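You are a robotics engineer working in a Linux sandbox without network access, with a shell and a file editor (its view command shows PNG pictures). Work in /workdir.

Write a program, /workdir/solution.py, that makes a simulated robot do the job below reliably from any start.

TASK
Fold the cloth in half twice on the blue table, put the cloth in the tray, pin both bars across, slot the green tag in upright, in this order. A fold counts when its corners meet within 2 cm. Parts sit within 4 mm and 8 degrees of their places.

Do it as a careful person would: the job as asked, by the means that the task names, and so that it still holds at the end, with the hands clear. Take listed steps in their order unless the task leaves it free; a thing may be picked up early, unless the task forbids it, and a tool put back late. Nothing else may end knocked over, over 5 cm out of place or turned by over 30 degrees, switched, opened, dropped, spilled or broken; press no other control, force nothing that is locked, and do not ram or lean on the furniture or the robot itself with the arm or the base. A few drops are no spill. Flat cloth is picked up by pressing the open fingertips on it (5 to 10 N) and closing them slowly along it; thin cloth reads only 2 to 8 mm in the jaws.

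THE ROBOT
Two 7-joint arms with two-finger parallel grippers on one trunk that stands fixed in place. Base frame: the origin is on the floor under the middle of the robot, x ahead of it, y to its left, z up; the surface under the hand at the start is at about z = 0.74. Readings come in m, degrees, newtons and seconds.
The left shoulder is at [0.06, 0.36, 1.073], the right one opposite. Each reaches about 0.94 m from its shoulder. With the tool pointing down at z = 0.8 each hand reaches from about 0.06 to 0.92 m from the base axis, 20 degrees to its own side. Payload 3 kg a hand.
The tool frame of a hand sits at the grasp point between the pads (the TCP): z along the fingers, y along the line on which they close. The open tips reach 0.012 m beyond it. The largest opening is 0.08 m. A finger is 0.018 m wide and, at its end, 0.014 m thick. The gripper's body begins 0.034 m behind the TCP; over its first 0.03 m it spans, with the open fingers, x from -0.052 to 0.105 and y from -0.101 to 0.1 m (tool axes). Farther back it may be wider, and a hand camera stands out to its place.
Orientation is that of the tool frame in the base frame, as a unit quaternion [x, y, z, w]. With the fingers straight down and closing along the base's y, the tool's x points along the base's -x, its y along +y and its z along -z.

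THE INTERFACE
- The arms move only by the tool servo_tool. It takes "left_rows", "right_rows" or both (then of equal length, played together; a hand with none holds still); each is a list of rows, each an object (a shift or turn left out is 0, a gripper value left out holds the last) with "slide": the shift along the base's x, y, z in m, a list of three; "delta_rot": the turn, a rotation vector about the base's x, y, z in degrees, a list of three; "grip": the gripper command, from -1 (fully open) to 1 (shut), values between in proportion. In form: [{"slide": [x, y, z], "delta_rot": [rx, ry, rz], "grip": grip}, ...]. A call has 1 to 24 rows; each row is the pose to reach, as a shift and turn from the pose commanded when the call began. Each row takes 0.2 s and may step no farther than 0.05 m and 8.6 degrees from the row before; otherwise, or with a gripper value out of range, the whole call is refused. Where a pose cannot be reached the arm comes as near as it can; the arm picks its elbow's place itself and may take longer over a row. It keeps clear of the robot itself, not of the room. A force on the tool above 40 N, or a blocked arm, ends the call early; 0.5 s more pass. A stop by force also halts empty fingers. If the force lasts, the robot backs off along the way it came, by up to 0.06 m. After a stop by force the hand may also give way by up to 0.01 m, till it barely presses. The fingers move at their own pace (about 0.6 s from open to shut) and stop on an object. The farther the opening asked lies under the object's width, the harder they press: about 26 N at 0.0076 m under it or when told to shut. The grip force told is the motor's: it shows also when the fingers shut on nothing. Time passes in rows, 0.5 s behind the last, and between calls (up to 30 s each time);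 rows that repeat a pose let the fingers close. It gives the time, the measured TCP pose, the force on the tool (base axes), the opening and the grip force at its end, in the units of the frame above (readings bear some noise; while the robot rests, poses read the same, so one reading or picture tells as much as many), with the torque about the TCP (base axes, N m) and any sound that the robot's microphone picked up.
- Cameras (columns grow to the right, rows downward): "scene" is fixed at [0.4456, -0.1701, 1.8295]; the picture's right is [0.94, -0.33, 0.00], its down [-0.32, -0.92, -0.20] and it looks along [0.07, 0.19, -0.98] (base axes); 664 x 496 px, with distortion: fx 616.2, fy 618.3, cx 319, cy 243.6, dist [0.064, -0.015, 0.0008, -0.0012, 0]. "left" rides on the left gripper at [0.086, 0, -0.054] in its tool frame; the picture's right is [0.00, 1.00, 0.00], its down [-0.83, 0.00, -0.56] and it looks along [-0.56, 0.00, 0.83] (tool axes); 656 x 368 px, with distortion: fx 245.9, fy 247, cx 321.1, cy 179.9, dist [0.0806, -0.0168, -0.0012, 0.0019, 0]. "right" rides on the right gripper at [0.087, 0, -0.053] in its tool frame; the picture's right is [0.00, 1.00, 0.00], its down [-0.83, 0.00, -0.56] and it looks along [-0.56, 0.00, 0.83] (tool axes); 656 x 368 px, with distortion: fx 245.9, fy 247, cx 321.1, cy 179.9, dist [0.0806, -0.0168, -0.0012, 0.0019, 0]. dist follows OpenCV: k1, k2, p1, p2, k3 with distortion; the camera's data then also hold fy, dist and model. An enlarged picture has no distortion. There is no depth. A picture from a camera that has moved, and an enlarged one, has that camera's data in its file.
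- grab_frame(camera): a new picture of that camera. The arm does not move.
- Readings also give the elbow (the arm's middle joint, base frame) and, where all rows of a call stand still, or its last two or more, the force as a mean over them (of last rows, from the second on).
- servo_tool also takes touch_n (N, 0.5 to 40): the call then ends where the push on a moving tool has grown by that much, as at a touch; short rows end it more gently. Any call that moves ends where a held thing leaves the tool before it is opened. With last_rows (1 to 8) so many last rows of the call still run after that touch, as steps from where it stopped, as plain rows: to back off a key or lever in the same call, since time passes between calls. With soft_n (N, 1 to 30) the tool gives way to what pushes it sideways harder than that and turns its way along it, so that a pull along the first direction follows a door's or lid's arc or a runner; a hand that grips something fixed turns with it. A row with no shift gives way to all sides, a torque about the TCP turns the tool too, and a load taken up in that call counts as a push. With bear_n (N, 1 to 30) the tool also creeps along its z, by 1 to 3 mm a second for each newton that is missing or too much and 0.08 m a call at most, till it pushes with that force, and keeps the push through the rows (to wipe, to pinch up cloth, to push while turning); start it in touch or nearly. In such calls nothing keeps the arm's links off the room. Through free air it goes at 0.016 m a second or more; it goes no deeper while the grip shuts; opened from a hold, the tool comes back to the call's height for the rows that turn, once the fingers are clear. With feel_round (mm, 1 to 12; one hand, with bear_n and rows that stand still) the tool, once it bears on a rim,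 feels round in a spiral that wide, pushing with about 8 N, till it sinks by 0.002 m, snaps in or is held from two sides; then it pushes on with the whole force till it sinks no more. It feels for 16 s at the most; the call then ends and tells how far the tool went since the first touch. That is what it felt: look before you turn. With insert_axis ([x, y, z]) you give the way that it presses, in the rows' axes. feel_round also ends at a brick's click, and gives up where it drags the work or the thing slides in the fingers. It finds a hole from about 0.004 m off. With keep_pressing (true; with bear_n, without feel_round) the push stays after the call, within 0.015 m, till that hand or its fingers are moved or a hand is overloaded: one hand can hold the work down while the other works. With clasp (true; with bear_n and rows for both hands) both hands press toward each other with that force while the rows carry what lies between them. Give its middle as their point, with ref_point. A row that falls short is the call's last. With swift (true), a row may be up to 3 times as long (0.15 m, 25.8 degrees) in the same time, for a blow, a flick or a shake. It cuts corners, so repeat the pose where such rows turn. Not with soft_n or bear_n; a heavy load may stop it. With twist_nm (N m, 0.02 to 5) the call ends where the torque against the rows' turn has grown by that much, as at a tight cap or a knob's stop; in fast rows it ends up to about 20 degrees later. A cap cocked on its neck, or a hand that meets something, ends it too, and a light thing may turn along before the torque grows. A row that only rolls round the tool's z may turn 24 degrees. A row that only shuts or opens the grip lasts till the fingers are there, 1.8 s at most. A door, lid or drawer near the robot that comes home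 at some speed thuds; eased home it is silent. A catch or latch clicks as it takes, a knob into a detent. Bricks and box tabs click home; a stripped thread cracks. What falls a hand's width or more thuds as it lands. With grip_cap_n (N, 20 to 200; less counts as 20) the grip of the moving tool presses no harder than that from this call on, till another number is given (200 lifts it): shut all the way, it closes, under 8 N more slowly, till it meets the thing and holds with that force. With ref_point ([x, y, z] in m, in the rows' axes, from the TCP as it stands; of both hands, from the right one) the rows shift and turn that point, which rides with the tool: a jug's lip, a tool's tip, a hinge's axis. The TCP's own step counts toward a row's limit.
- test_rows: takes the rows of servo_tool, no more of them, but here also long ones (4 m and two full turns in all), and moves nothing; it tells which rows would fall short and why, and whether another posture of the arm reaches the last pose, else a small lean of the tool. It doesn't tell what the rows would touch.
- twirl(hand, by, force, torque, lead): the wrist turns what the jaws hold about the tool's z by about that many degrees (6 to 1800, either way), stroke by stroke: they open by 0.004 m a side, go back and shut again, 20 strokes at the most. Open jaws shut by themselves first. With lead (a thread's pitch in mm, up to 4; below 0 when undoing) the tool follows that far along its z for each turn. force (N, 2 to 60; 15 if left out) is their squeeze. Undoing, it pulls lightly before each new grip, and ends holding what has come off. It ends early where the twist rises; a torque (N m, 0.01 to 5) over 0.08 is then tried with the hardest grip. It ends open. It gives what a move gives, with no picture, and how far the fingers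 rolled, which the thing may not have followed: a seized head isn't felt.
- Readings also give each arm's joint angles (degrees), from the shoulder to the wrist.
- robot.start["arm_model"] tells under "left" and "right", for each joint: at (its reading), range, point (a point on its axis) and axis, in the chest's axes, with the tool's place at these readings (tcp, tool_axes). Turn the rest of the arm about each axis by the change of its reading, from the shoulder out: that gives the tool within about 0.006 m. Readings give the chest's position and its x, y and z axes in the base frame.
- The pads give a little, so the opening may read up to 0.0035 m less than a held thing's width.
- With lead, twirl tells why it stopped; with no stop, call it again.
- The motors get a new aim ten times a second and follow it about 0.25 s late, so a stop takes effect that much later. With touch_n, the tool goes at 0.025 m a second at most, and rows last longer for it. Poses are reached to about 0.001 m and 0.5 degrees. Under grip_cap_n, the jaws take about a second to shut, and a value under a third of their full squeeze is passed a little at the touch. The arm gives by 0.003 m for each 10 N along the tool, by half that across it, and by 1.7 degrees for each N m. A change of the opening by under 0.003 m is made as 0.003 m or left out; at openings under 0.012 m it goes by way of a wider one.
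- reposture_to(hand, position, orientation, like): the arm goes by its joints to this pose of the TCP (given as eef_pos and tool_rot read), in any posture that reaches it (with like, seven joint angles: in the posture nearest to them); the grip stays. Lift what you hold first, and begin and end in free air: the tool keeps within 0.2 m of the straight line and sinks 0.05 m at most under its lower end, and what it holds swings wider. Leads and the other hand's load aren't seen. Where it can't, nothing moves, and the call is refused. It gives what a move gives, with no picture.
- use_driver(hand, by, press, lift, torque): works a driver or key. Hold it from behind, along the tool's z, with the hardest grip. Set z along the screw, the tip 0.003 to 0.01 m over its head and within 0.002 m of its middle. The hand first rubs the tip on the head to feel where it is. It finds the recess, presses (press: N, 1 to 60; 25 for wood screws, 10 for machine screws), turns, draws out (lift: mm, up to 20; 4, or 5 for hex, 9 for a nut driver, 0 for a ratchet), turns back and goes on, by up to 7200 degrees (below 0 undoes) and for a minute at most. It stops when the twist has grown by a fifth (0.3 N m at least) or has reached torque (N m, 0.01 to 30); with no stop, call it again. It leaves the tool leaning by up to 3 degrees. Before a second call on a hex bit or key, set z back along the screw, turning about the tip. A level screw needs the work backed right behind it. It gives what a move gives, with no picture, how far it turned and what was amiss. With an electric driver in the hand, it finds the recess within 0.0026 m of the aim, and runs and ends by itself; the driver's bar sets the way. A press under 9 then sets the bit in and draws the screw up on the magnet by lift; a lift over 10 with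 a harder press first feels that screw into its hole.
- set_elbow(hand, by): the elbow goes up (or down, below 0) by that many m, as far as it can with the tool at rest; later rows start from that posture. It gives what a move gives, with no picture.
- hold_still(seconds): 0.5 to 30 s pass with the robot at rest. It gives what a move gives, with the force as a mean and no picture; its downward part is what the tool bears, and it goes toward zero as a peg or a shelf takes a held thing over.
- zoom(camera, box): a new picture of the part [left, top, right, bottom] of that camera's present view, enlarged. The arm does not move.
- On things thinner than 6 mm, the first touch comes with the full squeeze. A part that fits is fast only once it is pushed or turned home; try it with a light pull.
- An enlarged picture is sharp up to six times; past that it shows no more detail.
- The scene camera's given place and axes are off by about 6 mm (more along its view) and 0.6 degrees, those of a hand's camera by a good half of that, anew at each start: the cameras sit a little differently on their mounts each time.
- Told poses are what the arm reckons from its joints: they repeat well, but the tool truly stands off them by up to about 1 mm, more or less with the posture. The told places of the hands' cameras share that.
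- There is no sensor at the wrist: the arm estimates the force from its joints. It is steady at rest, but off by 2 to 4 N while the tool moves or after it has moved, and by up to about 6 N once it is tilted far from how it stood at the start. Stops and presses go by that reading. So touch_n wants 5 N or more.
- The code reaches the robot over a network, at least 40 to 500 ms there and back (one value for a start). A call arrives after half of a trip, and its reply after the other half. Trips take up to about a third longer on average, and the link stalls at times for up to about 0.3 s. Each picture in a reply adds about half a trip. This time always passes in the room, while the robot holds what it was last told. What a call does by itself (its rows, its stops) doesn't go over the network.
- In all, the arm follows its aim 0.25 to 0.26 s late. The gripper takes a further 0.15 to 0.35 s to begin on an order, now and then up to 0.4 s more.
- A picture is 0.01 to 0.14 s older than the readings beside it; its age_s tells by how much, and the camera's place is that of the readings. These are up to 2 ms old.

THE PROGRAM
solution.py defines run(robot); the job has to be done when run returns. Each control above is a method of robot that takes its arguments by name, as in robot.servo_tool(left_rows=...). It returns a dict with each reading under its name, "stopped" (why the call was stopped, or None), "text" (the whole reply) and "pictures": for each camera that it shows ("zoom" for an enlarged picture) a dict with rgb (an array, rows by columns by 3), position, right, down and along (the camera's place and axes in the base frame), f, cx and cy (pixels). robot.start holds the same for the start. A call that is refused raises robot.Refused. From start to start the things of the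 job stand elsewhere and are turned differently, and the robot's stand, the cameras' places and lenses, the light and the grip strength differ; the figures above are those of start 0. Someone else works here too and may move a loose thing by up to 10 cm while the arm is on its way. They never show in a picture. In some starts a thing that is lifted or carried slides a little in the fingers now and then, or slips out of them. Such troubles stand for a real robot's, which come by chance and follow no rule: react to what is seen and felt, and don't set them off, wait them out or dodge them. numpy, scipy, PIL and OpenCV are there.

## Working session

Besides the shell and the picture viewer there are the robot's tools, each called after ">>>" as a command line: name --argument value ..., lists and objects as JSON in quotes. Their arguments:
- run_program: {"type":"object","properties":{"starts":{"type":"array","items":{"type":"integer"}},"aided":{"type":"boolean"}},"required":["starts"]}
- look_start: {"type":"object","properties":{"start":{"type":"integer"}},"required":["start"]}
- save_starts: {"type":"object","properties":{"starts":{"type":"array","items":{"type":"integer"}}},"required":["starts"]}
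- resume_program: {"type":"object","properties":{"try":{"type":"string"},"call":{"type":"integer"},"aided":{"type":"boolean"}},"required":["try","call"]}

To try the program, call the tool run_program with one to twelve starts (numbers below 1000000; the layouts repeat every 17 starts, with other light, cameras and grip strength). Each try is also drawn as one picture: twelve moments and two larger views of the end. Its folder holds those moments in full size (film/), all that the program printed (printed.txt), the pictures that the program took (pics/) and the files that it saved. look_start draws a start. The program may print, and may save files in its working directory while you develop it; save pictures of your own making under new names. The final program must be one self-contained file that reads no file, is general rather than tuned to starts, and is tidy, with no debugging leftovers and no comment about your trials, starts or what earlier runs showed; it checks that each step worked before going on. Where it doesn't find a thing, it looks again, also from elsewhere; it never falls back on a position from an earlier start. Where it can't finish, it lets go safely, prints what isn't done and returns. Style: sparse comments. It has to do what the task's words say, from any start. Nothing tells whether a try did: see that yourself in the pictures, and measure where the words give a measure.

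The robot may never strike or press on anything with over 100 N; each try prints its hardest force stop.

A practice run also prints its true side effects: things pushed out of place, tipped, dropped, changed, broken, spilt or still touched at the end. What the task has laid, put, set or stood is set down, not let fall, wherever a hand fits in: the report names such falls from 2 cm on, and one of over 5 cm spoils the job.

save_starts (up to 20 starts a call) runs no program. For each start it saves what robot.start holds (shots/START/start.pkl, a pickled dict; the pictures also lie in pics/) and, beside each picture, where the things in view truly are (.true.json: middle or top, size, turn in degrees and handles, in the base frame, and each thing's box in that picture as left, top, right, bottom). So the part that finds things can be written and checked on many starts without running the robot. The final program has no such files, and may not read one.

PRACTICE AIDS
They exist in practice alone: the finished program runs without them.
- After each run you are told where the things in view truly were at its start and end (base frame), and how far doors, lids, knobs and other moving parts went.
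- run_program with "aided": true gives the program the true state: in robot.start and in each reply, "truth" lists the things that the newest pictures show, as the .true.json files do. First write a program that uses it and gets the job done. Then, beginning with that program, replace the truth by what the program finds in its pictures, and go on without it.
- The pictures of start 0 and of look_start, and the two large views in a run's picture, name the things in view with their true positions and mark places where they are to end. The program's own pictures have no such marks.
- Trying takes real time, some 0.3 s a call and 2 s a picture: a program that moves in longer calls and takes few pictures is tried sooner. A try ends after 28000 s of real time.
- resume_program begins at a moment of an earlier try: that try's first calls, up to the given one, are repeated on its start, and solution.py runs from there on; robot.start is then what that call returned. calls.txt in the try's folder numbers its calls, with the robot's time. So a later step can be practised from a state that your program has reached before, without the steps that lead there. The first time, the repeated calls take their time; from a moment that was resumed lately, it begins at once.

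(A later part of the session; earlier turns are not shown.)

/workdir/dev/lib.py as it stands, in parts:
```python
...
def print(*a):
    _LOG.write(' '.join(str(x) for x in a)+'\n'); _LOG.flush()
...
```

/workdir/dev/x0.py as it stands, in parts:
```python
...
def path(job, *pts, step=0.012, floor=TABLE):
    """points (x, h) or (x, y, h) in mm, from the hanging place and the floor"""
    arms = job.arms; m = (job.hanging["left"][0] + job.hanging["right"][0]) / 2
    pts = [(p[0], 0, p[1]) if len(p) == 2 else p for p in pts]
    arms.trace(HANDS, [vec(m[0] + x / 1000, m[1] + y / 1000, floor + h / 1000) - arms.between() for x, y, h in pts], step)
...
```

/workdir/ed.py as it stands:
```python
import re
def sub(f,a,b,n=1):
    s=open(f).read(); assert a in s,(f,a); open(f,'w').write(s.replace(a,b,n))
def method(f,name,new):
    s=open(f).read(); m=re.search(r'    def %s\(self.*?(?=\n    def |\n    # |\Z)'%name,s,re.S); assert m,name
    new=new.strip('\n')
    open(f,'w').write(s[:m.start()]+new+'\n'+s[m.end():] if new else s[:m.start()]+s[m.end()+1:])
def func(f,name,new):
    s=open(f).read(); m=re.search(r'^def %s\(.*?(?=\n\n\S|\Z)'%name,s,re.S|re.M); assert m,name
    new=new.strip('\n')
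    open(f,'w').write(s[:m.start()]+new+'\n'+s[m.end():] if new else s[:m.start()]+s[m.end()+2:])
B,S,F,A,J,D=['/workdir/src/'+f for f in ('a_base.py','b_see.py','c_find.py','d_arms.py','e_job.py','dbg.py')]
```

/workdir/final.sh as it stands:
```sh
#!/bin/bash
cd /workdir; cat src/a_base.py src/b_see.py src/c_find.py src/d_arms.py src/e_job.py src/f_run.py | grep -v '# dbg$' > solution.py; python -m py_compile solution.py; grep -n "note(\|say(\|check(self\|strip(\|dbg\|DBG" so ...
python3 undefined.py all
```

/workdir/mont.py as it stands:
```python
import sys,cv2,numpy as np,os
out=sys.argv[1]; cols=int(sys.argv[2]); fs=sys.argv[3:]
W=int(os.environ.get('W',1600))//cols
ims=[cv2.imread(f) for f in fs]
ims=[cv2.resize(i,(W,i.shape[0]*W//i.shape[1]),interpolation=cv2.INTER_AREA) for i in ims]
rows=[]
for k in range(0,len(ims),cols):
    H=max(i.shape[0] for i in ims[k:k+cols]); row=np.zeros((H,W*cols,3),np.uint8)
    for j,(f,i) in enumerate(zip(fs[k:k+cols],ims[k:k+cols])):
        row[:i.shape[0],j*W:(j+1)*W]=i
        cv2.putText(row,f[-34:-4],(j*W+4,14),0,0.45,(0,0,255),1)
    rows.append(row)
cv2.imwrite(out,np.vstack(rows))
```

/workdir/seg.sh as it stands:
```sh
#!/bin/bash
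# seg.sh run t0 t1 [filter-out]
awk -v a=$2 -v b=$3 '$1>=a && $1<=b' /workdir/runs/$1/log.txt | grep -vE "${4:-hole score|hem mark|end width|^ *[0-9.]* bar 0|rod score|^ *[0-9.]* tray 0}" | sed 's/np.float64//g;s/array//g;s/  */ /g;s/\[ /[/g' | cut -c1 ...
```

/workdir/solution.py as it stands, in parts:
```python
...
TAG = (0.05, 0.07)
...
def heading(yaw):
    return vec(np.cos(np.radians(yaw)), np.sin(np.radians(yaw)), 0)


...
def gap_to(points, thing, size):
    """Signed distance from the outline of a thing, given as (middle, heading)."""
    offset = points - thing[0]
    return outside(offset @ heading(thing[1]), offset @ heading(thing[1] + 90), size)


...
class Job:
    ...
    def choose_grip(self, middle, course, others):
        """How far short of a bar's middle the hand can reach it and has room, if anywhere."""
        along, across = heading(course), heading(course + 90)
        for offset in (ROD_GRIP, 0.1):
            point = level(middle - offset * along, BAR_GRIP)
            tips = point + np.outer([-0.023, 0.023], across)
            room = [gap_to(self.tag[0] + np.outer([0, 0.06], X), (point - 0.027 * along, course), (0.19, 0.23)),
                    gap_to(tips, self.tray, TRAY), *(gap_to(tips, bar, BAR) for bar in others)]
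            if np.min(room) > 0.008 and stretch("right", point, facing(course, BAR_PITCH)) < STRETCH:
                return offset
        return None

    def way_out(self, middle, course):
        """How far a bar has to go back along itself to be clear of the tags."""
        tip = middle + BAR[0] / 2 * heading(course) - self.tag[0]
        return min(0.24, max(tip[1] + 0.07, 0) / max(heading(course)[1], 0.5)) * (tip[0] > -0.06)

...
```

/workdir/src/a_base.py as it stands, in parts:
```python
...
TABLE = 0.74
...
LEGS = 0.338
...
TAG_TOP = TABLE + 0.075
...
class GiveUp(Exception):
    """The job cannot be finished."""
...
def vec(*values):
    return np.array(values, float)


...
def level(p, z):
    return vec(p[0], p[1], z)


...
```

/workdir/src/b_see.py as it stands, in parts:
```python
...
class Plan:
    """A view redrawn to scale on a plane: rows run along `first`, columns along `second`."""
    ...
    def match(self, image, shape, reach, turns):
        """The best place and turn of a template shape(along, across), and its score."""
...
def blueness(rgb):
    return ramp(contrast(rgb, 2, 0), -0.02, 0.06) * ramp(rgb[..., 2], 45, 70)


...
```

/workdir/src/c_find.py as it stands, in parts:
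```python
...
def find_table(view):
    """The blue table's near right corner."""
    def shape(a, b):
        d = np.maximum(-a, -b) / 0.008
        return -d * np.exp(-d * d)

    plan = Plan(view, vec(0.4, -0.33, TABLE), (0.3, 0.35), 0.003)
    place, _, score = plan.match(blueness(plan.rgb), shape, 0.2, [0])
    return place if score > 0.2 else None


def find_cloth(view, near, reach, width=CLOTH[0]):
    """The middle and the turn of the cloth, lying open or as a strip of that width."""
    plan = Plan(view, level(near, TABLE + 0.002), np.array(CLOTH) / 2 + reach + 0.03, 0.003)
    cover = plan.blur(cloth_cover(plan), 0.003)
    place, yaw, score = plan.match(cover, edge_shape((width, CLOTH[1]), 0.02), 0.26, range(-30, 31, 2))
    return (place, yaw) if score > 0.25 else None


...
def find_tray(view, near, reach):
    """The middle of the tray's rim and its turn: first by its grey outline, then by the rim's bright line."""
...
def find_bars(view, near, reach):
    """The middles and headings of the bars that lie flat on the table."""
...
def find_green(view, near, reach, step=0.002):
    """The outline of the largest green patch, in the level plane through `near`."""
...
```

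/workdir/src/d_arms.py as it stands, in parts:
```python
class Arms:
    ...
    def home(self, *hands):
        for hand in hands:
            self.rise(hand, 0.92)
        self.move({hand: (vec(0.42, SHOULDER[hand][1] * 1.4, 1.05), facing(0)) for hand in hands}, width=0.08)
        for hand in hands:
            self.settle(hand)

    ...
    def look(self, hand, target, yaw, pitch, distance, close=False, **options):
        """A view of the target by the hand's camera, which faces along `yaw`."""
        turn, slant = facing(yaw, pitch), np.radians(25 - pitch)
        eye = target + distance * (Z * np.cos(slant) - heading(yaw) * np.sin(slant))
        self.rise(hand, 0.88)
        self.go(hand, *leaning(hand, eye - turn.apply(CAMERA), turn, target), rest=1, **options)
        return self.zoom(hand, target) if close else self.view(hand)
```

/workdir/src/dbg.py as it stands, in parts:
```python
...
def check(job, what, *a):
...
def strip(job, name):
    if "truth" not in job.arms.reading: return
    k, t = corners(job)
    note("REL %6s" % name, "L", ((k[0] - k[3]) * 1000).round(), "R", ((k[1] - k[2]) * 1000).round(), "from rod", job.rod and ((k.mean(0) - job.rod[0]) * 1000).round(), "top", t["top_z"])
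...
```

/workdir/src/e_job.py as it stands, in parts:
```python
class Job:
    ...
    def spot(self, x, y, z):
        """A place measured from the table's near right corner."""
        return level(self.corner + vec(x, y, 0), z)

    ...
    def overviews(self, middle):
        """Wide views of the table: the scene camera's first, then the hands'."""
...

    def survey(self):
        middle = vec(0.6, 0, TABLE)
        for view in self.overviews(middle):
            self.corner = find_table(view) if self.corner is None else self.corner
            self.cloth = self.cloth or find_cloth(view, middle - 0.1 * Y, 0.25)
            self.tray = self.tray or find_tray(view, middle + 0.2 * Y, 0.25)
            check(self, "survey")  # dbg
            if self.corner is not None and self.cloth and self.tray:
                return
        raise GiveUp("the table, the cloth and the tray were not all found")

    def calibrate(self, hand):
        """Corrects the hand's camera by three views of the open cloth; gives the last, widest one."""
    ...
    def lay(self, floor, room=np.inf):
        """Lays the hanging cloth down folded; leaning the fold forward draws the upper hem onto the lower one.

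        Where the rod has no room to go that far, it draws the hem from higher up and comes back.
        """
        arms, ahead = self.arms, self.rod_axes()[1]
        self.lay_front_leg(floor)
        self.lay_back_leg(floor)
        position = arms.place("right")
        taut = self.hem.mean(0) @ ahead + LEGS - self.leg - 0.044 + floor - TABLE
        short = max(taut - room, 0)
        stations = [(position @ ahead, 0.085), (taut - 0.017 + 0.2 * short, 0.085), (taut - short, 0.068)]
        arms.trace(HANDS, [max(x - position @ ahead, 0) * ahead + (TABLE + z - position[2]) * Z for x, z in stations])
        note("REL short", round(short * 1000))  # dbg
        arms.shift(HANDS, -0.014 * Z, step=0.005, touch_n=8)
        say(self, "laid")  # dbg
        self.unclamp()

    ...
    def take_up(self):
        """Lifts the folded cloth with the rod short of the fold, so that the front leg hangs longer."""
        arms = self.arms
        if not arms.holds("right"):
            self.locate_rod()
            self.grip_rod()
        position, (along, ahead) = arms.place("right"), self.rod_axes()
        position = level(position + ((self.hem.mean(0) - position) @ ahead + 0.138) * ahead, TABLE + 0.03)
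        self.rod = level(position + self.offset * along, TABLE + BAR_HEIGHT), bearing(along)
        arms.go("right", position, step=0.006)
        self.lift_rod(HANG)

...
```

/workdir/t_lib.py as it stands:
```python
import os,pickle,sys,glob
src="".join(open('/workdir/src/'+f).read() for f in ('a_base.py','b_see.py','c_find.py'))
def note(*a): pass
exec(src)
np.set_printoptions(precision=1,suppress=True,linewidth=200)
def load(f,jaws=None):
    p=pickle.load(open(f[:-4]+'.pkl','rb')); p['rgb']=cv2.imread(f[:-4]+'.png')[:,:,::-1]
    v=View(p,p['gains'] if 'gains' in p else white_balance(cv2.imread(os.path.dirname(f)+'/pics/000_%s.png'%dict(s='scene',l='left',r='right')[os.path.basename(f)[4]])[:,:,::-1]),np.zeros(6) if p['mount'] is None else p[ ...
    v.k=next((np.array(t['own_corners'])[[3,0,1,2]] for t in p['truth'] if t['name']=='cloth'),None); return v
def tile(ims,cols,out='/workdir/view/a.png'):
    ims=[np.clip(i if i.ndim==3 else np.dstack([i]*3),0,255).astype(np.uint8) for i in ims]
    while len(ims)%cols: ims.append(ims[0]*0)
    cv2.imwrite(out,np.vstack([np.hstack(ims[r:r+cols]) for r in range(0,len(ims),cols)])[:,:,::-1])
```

```bash
cd /workdir; cat > t_drag.py <<'E'
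import sys,glob,re,numpy as np
for pre in sys.argv[1:]:
  for d in sorted(glob.glob('runs/%s*'%pre)):
    S={};pos=None
    for l in open(d+'/log.txt'):
        m=re.search(r' mv .*r \[([^\]]*)\]',l)
        if m: pos=np.array(m[1].split(),float)
        m=re.search(r'REL leg (.*)',l)
        if m: leg=float(m[1])
        m=re.search(r'REL (\w+) +x(.*)\| u(.*)\| L(.*)\| GAP (\d+)',l)
        if m:
            x,u,h=[np.array(g.split(),int) for g in m.groups()[1:4]]
            S[m[1]]=(x,u,h,pos)
            if m[1]=='laid':
                C,H,T,Ld=S['C'],S['hover'],S['trailed'],S['laid']
                ab=lambda s:s[0]+s[3][0]-(H[0][2:].mean()+H[3][0])
                print(d[5:9]+d[14:],'tray ' if Ld[2][2]<50.5 else 'table','leg %.0f'%leg,'L',C[2],'trailed',ab(T).round().astype(int),'rod %.0f'%(T[3][0]-H[3][0]-H[0][2:].mean()),'laid',ab(Ld).round().astype(int),'rod %.0f'%(Ld[3][0]-H[3][0]-H[0][2:].mean()),'L+x',C[2][:2]+Ld[0][:2],'o %.0f'%((Ld[0][:2].sum()-Ld[0][2:].sum())/2))
E
python3 t_drag.py 115 114
```

```text
115_124 table leg 195 L [129 136 193 193] trailed [-4 -5  0  5] rod 51 laid [ 0 -3  1  7] rod 103 L+x [26 30] o -6
115_124 tray  leg 196 L [126 138 195 200] trailed [-4 -5  1  3] rod 48 laid [ 5 -2  1  4] rod 104 L+x [27 32] o -1
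115_125 table leg 191 L [131 136 191 190] trailed [-7 -6 -3  4] rod 51 laid [-2 -4 -1  4] rod 107 L+x [22 25] o -4
115_125 tray  leg 194 L [126 137 193 195] trailed [-4 -9  1  3] rod 49 laid [ 5 -2  1  3] rod 104 L+x [27 31] o -0
115_126 table leg 192 L [130 136 192 191] trailed [-8 -8 -4  4] rod 48 laid [-5 -7 -2  5] rod 104 L+x [21 25] o -8
115_126 tray  leg 194 L [124 135 190 192] trailed [-4 -9  0  4] rod 45 laid [ 2 -4  0  4] rod 100 L+x [26 31] o -3
115_127 table leg 194 L [131 138 193 192] trailed [-11  -9  -2   2] rod 49 laid [-5 -8  0  5] rod 103 L+x [23 27] o -9
115_127 tray  leg 195 L [127 137 193 195] trailed [ -8 -11  -1   1] rod 48 laid [ 2 -5  0  2] rod 103 L+x [26 29] o -2
115_128 table leg 194 L [132 137 193 192] trailed [-8 -7 -1  5] rod 51 laid [-3 -6 -1  5] rod 105 L+x [24 26] o -6
115_128 tray  leg 195 L [125 136 193 195] trailed [-5 -8 -1  2] rod 49 laid [7 0 0 3] rod 104 L+x [28 32] o 2
115_129 table leg 179 L [146 152 177 176] trailed [-14 -14  -4   5] rod 46 laid [-13 -15  -5   4] rod 114 L+x [19 23] o -14
115_129 tray  leg 179 L [146 155 180 181] trailed [-15 -18  -1   5] rod 46 laid [-14 -19  -1   4] rod 100 L+x [32 36] o -18
115_130 table leg 193 L [133 139 194 193] trailed [-12 -10  -2   4] rod 50 laid [-6 -8 -2  4] rod 104 L+x [23 27] o -8
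115_130 tray  leg 194 L [126 136 193 195] trailed [-5 -9 -2  2] rod 46 laid [ 5 -1 -1  3] rod 103 L+x [28 32] o 1
115_131 table leg 195 L [133 139 194 194] trailed [-11  -9  -2   4] rod 50 laid [ -9 -11  -1   5] rod 103 L+x [21 25] o -12
115_131 tray  leg 181 L [147 155 179 180] trailed [-16 -15   0   6] rod 48 laid [-14 -16   0   6] rod 96 L+x [37 43] o -18
114_19 table leg 196 L [127 136 192 193] trailed [ 0 -6  1  5] rod 58 laid [-2 -7  1  5] rod 95 L+x [30 34] o -8
114_19 tray  leg 179 L [141 153 178 182] trailed [ 4 -4  6 11] rod 62 laid [ -2 -10   6  11] rod 90 L+x [49 53] o -14
114_25 table leg 194 L [125 137 194 195] trailed [-1 -8 -1  5] rod 52 laid [ 0 -9  0  6] rod 97 L+x [28 31] o -8
114_25 tray  leg 210 L [105 123 208 216] trailed [ 7 -7  0  2] rod 54 laid [  1 -14   0   1] rod 77 L+x [29 32] o -7
114_34 table leg 193 L [129 135 193 192] trailed [-9 -8 -1  6] rod 43 laid [-4 -6  0  6] rod 98 L+x [27 31] o -8
114_34 tray  leg 194 L [129 138 194 196] trailed [-4 -8  0  2] rod 52 laid [ -5 -10   1   3] rod 95 L+x [29 33] o -10
114_37 table leg 185 L [134 142 188 182] trailed [ 19  19 -11   0] rod 75 laid [20 20 -9  1] rod 105 L+x [49 57] o 24
114_37 table leg 209 L [109 120 207 210] trailed [ -4 -10  -5   3] rod 55 laid [-4 -7 -4  4] rod 79 L+x [26 34] o -6
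114_37 table leg 226 L [ 90 110 224 236] trailed [16  0 -4  4] rod 68 laid [11 -4 -4  4] rod 68 L+x [33 38] o 4
114_38 tray  leg 191 L [133 148 190 187] trailed [  6  -3 -12  -7] rod 67 laid [ 10  -1 -10  -5] rod 99 L+x [44 48] o 12
114_38 tray  leg 192 L [118 138 192 205] trailed [ 5 -9 -5  5] rod 51 laid [  6 -10  -5   6] rod 94 L+x [30 34] o -2
114_40 table leg 193 L [125 135 191 193] trailed [ -8 -12  -2   4] rod 40 laid [-2 -8  0  6] rod 96 L+x [28 32] o -8
114_40 tray  leg 196 L [124 140 194 199] trailed [  6 -10   2   4] rod 56 laid [  7 -12   1   3] rod 92 L+x [39 36] o -4
114_41 table leg 192 L [128 135 192 192] trailed [-4 -7 -2  5] rod 48 laid [-4 -7 -1  5] rod 96 L+x [28 32] o -8
114_41 tray  leg 194 L [124 135 192 194] trailed [-7 -9 -1  1] rod 40 laid [ -8 -13  -1   1] rod 93 L+x [23 29] o -10
114_45 table leg 195 L [127 138 194 195] trailed [-7 -9 -1  4] rod 44 laid [ -6 -10  -2   4] rod 96 L+x [26 33] o -8
114_45 tray  leg 196 L [122 140 193 199] trailed [ 5 -7  0  3] rod 60 laid [  4 -12  -2   2] rod 92 L+x [33 36] o -4
```

```bash
cd /workdir; W=200 ./seg.sh 115_start129 0 190 "hole score|hem mark|end width|bar 0|rod score| mv " | head -60; python3 - <<'E'
import pickle,glob
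for f in sorted(glob.glob('/workdir/runs/115_start129/0*.pkl'))[:22]:
    p=pickle.load(open(f,'rb'))
    print(f[-12:],[(t['name'],t.get('top',t.get('centre')),t.get('yaw')) for t in p['truth'] if t['name'] in('tray',) and 'top' in t])
E
```

```text
 0.0 REL VARIANT {'n': 5}
 0.0 STEP prepare call 0
 2.3 pic 001_s
 2.3 tray 0.3 0.63 [0.06 -0.09 -0.19 1.02]
 2.3 ERR tray [-4.9 -5.1] -0.19
 2.3 survey [0.39 -0.22 0.74] (([0.56, -0.08, 0.74]), 2.0) (([0.59, 0.26, 0.78]), (-0.18715897540658308)) None []
 2.3 ERR corner [-9. 81.]
 8.7 pic 002_l
 12.2 pic 003_l
 17.2 pic 004_l
 17.2 mismatch 0.18439268
 17.2 mount left (([-0. , 0.23, -0.27]), ([5.47, -0.82, -7.65]))
 29.8 pic 005_r
 33.5 pic 006_r
 38.4 pic 007_r
 38.4 mismatch 0.15157215
 38.4 mount right (([-0.08, 0.17, -0.04]), ([0.05, 1.99, 6.34]))
 38.4 ERR tray [-4.9 -5.1] -0.19
 38.4 ERR tag [-64. 51.] 0.0
 38.4 survey [0.39 -0.22 0.74] (([0.57, -0.08, 0.74]), 2.0) (([0.59, 0.26, 0.78]), (-0.18715897540658308)) (([0.69, 0.13, 0.81]), 90) [(([0.73, -0.12, 0.76]), 93.0), (([0.84, -0.04, 0.76]), 84.0)]
 38.4 ERR corner [-9. 81.]
 38.4 STEP fold_lengthwise call 19
 46.0 pic 008_l
 46.0 pic 009_r
 46.0 ERR ends [([1.2, -1.3]), ([0.1, 2.1])]
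 85.1 REL draped L [-5. -2. -6.] R [-6. 0. -1.] from rod None top 0.78
 85.1 STEP hang_on_rod call 33
 95.5 pic 010_r
 95.5 ERR bar [1.6 0.1] -0.2
 95.5 grip 0.085 [(([0.85, -0.02, 0.76]), 87.0)]
 104.7 pic 011_r
 104.7 in hand [-0.75 -0.5 0. ]
 104.7 HELD keeper bar [84.5 -0.2 -8.3] yaw -0.1 tilt 0 [0.74, 0.756]
 127.3 pic 012_r
 127.3 ERR bar [1.7 -0.3] 0.4
 131.8 pic 013_l
 131.8 pic 014_r
 131.8 ERR ends [([-52.3, -16.3]), ([-60. , 5.7])]
 131.8 REL strip miss [128.9 -3.6] yaw 0.0
 155.6 REL draped L [3. 2. -1.] R [2. -3. -2.] from rod [111. -24. 0.] top 0.771
 164.7 pic 015_r
 164.7 ERR bar [1.5 -0. ] -0.6
 168.8 pic 016_l
 168.8 pic 017_r
 168.8 ERR ends [([-59.7, -1.2]), ([-61.5, 4.6])]
 168.8 REL strip miss [5.5 1.6] yaw -0.3
 185.0 REL dragged L [4. 3. -1.] R [2. -3. -2.] from rod [111. -25. 0.] top 0.771
29/001_s.pkl [('tray', [0.595, 0.265, 0.744], -90.0)]
29/002_l.pkl [('tray', [0.595, 0.265, 0.744], -90.0)]
29/003_l.pkl [('tray', [0.595, 0.265, 0.744], -90.0)]
29/004_l.pkl [('tray', [0.595, 0.265, 0.744], -90.0)]
29/005_r.pkl [('tray', [0.595, 0.265, 0.744], -90.0)]
29/006_r.pkl [('tray', [0.595, 0.265, 0.744], -90.0)]
29/007_r.pkl [('tray', [0.595, 0.265, 0.744], -90.0)]
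29/008_l.pkl [('tray', [0.595, 0.265, 0.744], -90.0)]
29/009_r.pkl [('tray', [0.595, 0.265, 0.744], -90.0)]
29/010_r.pkl [('tray', [0.579, 0.274, 0.744], -94.0)]
29/011_r.pkl [('tray', [0.579, 0.274, 0.744], -94.0)]
29/012_r.pkl [('tray', [0.579, 0.274, 0.744], -94.0)]
29/013_l.pkl [('tray', [0.579, 0.274, 0.744], -94.0)]
29/014_r.pkl [('tray', [0.579, 0.274, 0.744], -94.0)]
29/015_r.pkl [('tray', [0.579, 0.274, 0.744], -94.0)]
29/016_l.pkl [('tray', [0.579, 0.274, 0.744], -94.0)]
29/017_r.pkl [('tray', [0.579, 0.274, 0.744], -94.0)]
29/018_r.pkl [('tray', [0.579, 0.274, 0.744], -94.0)]
29/019_l.pkl [('tray', [0.579, 0.274, 0.744], -94.0)]
9/020_lz.pkl [('tray', [0.579, 0.274, 0.744], -94.0)]
9/021_lz.pkl [('tray', [0.579, 0.274, 0.744], -94.0)]
9/022_lz.pkl [('tray', [0.579, 0.274, 0.744], -94.0)]
```

View /workdir/runs/115_start129/film.png

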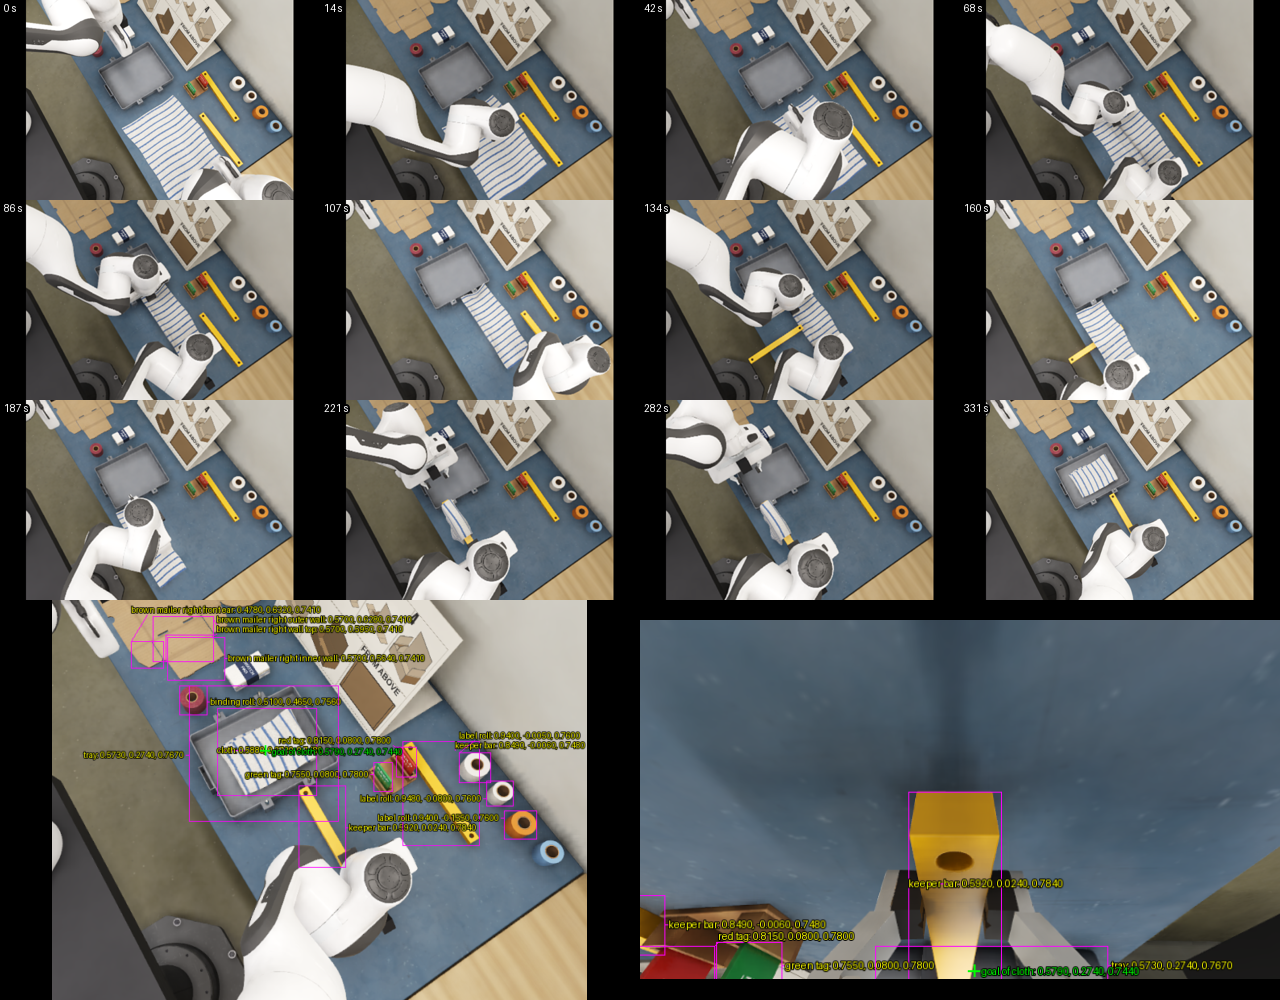

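```bash
cd /workdir; cat > t_cor.py <<'E'
exec(open('t_lib.py').read())
def ft(view):
    def shape(a, b):
        d = np.maximum(-a, -b) / 0.008
        return -d * np.exp(-d * d)
    plan = Plan(view, vec(0.4, -0.33, TABLE), (0.3, 0.35), 0.003)
    return plan.match(blueness(plan.rgb), shape, 0.2, [0])
for d in sorted(sum([glob.glob('runs/%s*'%a) for a in sys.argv[1:]],[])):
    out=[]
    for f in (d+'/001_s.png',d+'/007_r.png'):
        if not os.path.exists(f): continue
        v=load(f,0.08 if f.endswith('r.png') else None)
        t=[t for t in v.p['truth'] if t['name']=='blue table']
        if not t: continue
        p,_,s=ft(v); out.append('%s %.2f'%(((p-(vec(*t[0]['top'])-vec(.299,.665,0)))[:2]*1000).round(),s))
    print(d[5:],out)
E
python3 t_cor.py 115 114 105 100; W=1400 python3 mont.py view/b.png 2 runs/115_start129/001_s.png runs/115_start129/007_r.png
```

```text
100_start85 ['[-4. -4.] 0.47', '[-1.  2.] 0.48']
100_start87 ['[ 6. -3.] 0.47', '[0. 3.] 0.48']
100_start88 ['[9. 9.] 0.47', '[-3.  3.] 0.48']
100_start89 ['[-4. -8.] 0.42', '[-7. -2.] 0.48']
100_start92 ['[-7.  6.] 0.48', '[-4.  6.] 0.48']
100_start93 ['[ -4. -17.] 0.47', '[2. 4.] 0.48']
100_start94 ['[0. 2.] 0.48', '[0. 5.] 0.48']
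100_start95 ['[0. 0.] 0.47', '[-6. -6.] 0.48']
105_start116 ['[  5. -19.] 0.48', '[ 2. -1.] 0.46']
105_start117 ['[-1. -4.] 0.48', '[5. 5.] 0.48']
105_start118 ['[8. 4.] 0.48', '[-4.  1.] 0.48']
105_start119 ['[2. 5.] 0.48', '[2. 2.] 0.48']
105_start120 ['[ 5. -4.] 0.48', '[-4.  5.] 0.48']
105_start121 ['[-3. -6.] 0.48', '[-3.  0.] 0.48']
105_start122 ['[ -6. -12.] 0.47', '[-6.  0.] 0.48']
105_start123 ['[-13.   4.] 0.48', '[-4. -5.] 0.48']
114_start19 ['[6. 3.] 0.48', '[3. 0.] 0.48']
114_start25 ['[ 5. -2.] 0.48', '[ 2. -2.] 0.48']
114_start34 ['[ 2. 14.] 0.48', '[ 2. -1.] 0.48']
114_start37 ['[18. -6.] 0.47', '[3. 0.] 0.47']
114_start38 ['[-4. -5.] 0.47', '[-4.  1.] 0.48']
114_start40 ['[ 2. -4.] 0.48', '[-4.  5.] 0.48']
114_start41 ['[ 5. -6.] 0.48', '[ 2. -9.] 0.48']
114_start45 ['[12. -6.] 0.47', '[0. 0.] 0.48']
115_start124 ['[-4. 10.] 0.45', '[-1. -8.] 0.48']
115_start125 ['[-7. 11.] 0.48', '[-7. -4.] 0.48']
115_start126 ['[ -1. -21.] 0.48', '[2. 0.] 0.48']
115_start127 ['[-10.  -8.] 0.48', '[-10.  -2.] 0.48']
115_start128 ['[-24.  -1.] 0.47', '[0. 5.] 0.48']
115_start129 ['[-9. 81.] 0.37', '[-3.  0.] 0.48']
115_start130 ['[-3. -9.] 0.47', '[-3.  0.] 0.48']
115_start131 ['[-1. -3.] 0.48', '[-4. -3.] 0.48']
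```

View /workdir/view/b.png

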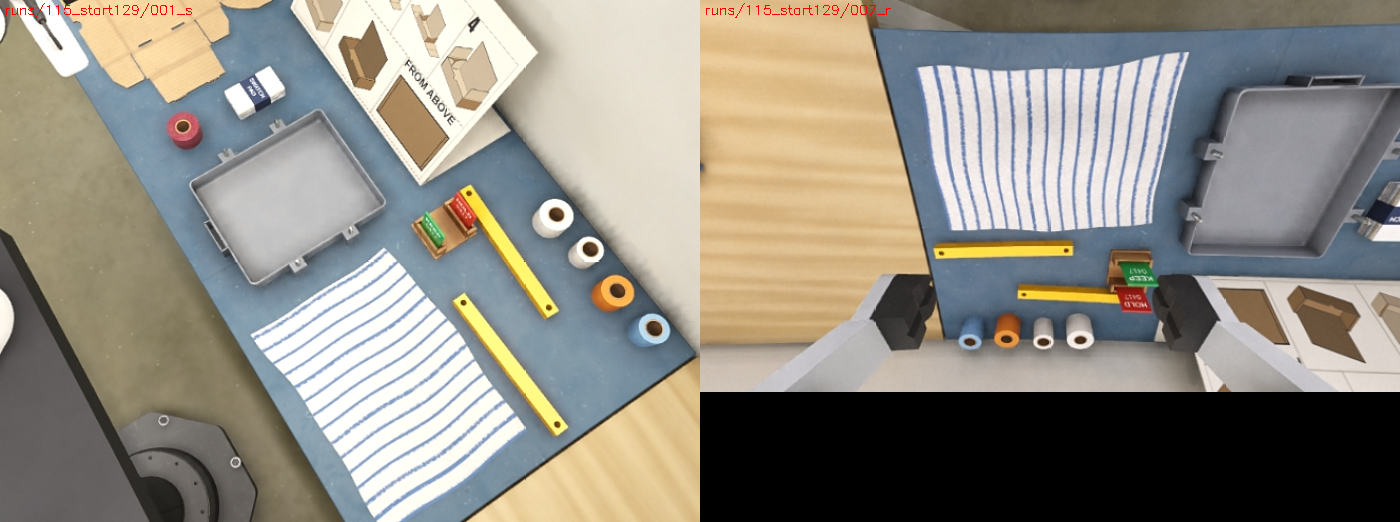

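```bash
cd /workdir; cat > t_take.py <<'E'
import sys,glob,re,numpy as np
R=[]
for pre in sys.argv[1:]:
  for d in sorted(glob.glob('runs/%s*'%pre)):
    P=None;var=''
    for l in open(d+'/log.txt'):
        if 'VARIANT' in l: var=l.split('VARIANT')[1].strip()
        m=re.search(r'REL (\w+) +x(.*)\| u(.*)\| L(.*)\| GAP (\d+)',l)
        if m:
            x,u,h=[np.array(g.split(),int) for g in m.groups()[1:4]]
            if m[1]=='pushed': P=(x,h)
            if m[1]=='C' and P is not None: R.append((P[0][1],d[5:9]+d[14:],P[0],P[1][2],h,var[:50])); P=None
for r in sorted(R,key=lambda r:r[0]): print(*r)
E
python3 t_take.py 115 114 113
```

```text
-151 115_131 [-149 -151 -142 -136] 28 [147 155 179 180] {'n': 5}
-150 115_129 [-148 -150 -139 -132] 28 [146 155 180 181] {'n': 5}
-149 115_126 [-146 -149 -143 -136] 28 [124 135 190 192] {'n': 5}
-149 115_127 [-144 -149 -141 -137] 29 [127 137 193 195] {'n': 5}
-149 115_130 [-145 -149 -144 -138] 29 [126 136 193 195] {'n': 5}
-148 115_128 [-145 -148 -143 -137] 29 [125 136 193 195] {'n': 5}
-146 114_19 [-141 -146 -137 -133] 28 [141 153 178 182] {'yaw': 7, 'back': (0, 0.05, 0.11, 0.13), 'n': 5}
-146 114_45 [-141 -146 -138 -132] 28 [122 140 193 199] {'yaw': 7, 'back': (0, 0.05, 0.11, 0.13), 'n': 5}
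-145 115_124 [-140 -145 -140 -134] 27 [126 138 195 200] {'n': 5}
-145 115_125 [-142 -145 -142 -137] 28 [126 137 193 195] {'n': 5}
-145 113_38 [-138 -145 -138 -133] 28 [123 138 194 198] {'tilt': 0, 'n': 5}
-144 114_40 [-137 -144 -135 -130] 28 [124 140 194 199] {'yaw': 11, 'back': (0, 0.05, 0.11, 0.13), 'n': 5}
-143 113_41 [-132 -143 -133 -129] 28 [117 136 192 202] {'tilt': 0, 'n': 5}
-142 114_34 [-138 -142 -134 -128] 28 [129 138 194 196] {'yaw': 11, 'back': (0, 0.03, 0.08, 0.11), 'n': 5}
-142 114_41 [-139 -142 -136 -130] 28 [124 135 192 194] {'yaw': 11, 'back': (0, 0.05, 0.11, 0.13), 'n': 5}
-139 114_38 [-128 -139 -146 -141] 27 [118 138 192 205] {'yaw': 7, 'back': (0, 0.05, 0.11, 0.13), 'n': 5}
-137 114_25 [-125 -137 -136 -129] 27 [105 123 208 216] {'yaw': 7, 'back': (0, 0.03, 0.08, 0.11), 'n': 5}
-134 113_37 [-129 -134 -126 -123] 26 [133 140 194 196] {'tilt': 0, 'n': 5}
-121 114_37 [-121 -121 -147 -137] 28 [109 120 207 210] {'yaw': 11, 'back': (0, 0.05, 0.11, 0.13), 'n': 5}
-111 114_37 [ -99 -111 -136 -129] 28 [ 90 110 224 236] {'yaw': 11, 'back': (0, 0.05, 0.11, 0.13), 'n': 5}
-105 113_38 [ -94 -105  -92  -87] 47 [124 136 194 198] {'tilt': 0, 'n': 5}
-91 113_41 [-75 -91 -93 -85] 47 [120 138 193 202] {'tilt': 0, 'n': 5}
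```

```bash
cd /workdir; cat > /tmp/e.py <<'E'
from ed import *
method(J,"survey",'''    def survey(self):
        middle = vec(0.6, 0, TABLE)
        for view in self.overviews(middle):
            self.cloth = self.cloth or find_cloth(view, middle - 0.1 * Y, 0.25)
            self.tray = self.tray or find_tray(view, middle + 0.2 * Y, 0.25)
            green = find_green(view, level(middle + 0.15 * X, TAG_TOP), 0.25)
            self.tag = self.tag if green is None else (green.mean(0), 90)
            if self.cloth and self.tray and self.tag:
                return
        raise GiveUp("the cloth, the tray and the green tag were not all found")
''')
method(J,"prepare",'''    def locate_corner(self, view):
        for yaw, distance in ((0, 0.36), (40, 0.46), (-30, 0.5)):
            self.corner = find_table(view)
            if self.corner is not None:
                return
            view = self.arms.look("right", self.cloth[0] - vec(0.1, 0.15, 0), yaw, 5, distance)
        raise GiveUp("the table's corner is not to be seen")

    def prepare(self):
        self.survey()
        self.calibrate("left")
        self.arms.home("left")
        view = self.calibrate("right")
        self.locate_corner(view)
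        self.bars = find_bars(view, self.spot(0.38, 0.2, TABLE), 0.2)
        check(self, "survey")  # dbg
''')
sub(F,"return place if score > 0.2 else None\n\n\ndef find_cloth(","return place if score > 0.42 else None\n\n\ndef find_cloth(")
sub(J,"@ ahead + 0.138) * ahead","@ ahead + 0.131) * ahead")
sub(J,'''        taut = self.hem.mean(0) @ ahead + LEGS - self.leg - 0.044 + floor - TABLE
        short = max(taut - room, 0)
        stations = [(position @ ahead, 0.085), (taut - 0.017 + 0.2 * short, 0.085), (taut - short, 0.068)]
''','''        taut = self.hem.mean(0) @ ahead + 1.5 * (0.2655 - self.leg)
        short = max(taut - room, 0)
        stations = [(position @ ahead, 0.08), (taut - 0.008 + 0.2 * short, 0.08), (min(taut - 0.008, room), 0.08),
                    (taut - short, 0.068)]
''')
E
PYTHONPATH=. python3 /tmp/e.py; cat > t_gr.py <<'E'
exec(open('t_lib.py').read())
E=[]
for d in sorted(sum([glob.glob('runs/%s*'%a) for a in sys.argv[1:]],[])):
    f=d+'/001_s.png'
    if not os.path.exists(f): continue
    v=load(f); t=[t for t in v.p['truth'] if t['name']=='green tag']
    if not t: continue
    g=find_green(v,vec(0.75,0,TAG_TOP),0.25)
    E.append(None if g is None else tuple(((g.mean(0)-t[0]['centre'])[:2]*1000).round().astype(int).tolist()))
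print(E)
E
python3 t_gr.py 115 114 105 100 101 113 09; grep -h "ERR tag" runs/11[45]*/log.txt | cut -c1-50
```

```text
[(-2, -3), (8, 12), (-1, -4), (11, -11), (8, -8), (14, -2), (-4, 3), (-24, 1), (-17, 4), (7, -12), (-6, -1), (-17, -15), (8, -10), (0, 2), (0, -7), (10, -11), (3, 4), (-11, -5), (-10, 11), None, (4, -3), (-5, -15), (6, 2), (-22, -2), None, (7, 4), (-18, 8), (-16, -11), (-8, 12), (-8, -8), (4, 11), (-9, -16), (-8, -13), (-9, 4), (7, 7), (-3, -15), (-7, 1), (3, -13), (-4, 0), (-1, 3), (-10, 1), (0, -13), (-10, 6), (1, 1), (2, -13), (-7, 1), (3, -9), (-3, -8), (4, -4), (3, -1), (-3, -12), (-5, -17), (-16, -17), (-16, 4), (-2, -3), (8, -8), (-1, 9), (13, 3), (-7, -8), (2, -11), (3, -8), (8, -7), (-2, -3), (8, -8), (-1, 9), (13, 3), (-7, -7), (2, -11), (3, -8), (8, -7), (-2, 10), (-10, 0), (-10, -20), (-8, -6), None, (-12, -13), (0, 1), (-4, 1)]
  36.9 ERR tag [-28.  -34.3] 0.0
  35.8 ERR tag [-53. -32.] 0.0
  36.9 ERR tag [-56. -31.] 0.0
  39.7 ERR tag [-55. -30.] 0.0
  36.3 ERR tag [-56. -26.] 0.0
  43.0 ERR tag [-28.8 -30.5] 0.0
  38.8 ERR tag [-26.8 -32. ] 0.0
  34.5 ERR tag [-55. -30.] 0.0
  39.5 ERR tag [-56. -29.] 0.0
  38.5 ERR tag [-26.7 -30. ] 0.0
  35.1 ERR tag [-25.7 -32.6] 0.0
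  44.1 ERR tag [-59. -26.] 0.0
  34.8 ERR tag [-58. -28.] 0.0
  38.4 ERR tag [-64.  51.] 0.0
  34.3 ERR tag [-58. -30.] 0.0
  41.2 ERR tag [-56. -30.] 0.0
```

```bash
cd /workdir; cat > /tmp/e.py <<'E'
from ed import *
sub(J,"gap_to(self.tag[0] + np.outer([0, 0.06], X), (point","gap_to(self.tag[0] - TAG[0] / 2 * Y + np.outer([0, 0.06], X), (point")
sub(J,"max(tip[1] + 0.07, 0) / max(heading(course)[1], 0.5)) * (tip[0] > -0.06)","max(tip[1] + 0.095, 0) / max(heading(course)[1], 0.5)) * (tip[0] > -0.09)")
E
PYTHONPATH=. python3 /tmp/e.py; ./final.sh; awk 'length>125' solution.py; wc solution.py; python3 - <<'E'
exec(open('/workdir/t_lib.py').read())
for d in sorted(glob.glob('/workdir/runs/1[01]*')+glob.glob('/workdir/runs/09*')):
    f=d+'/001_s.png'
    if not os.path.exists(f): continue
    v=load(f)
    if find_green(v,vec(0.75,0,TAG_TOP),0.25) is None: print(d)
E
```

```text
1143:    def lift_strip(self):
undefined: {}
unknown attrs: set()
unused: ['run'] []
                self.reading = self.robot.reposture_to(hand=hand, position=position.tolist(), orientation=turn.as_quat().tolist(),
            room = [gap_to(self.tag[0] - TAG[0] / 2 * Y + np.outer([0, 0.06], X), (point - 0.027 * along, course), (0.19, 0.23)),
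        self.arms.trace(HANDS, [touch + 0.009 * Z, touch + 0.04 * ahead - 0.58 * depth * Z, touch + 0.07 * ahead - depth * Z])
        arms.trace(["right"], [share * rise - back * ahead for share, back in ((0.12, 0), (0.4, 0.05), (0.72, 0.11), (1, 0.13))])
 1424  8281 67997 solution.py
/workdir/runs/096_start59
/workdir/runs/097_start70
/workdir/runs/115_start128
```

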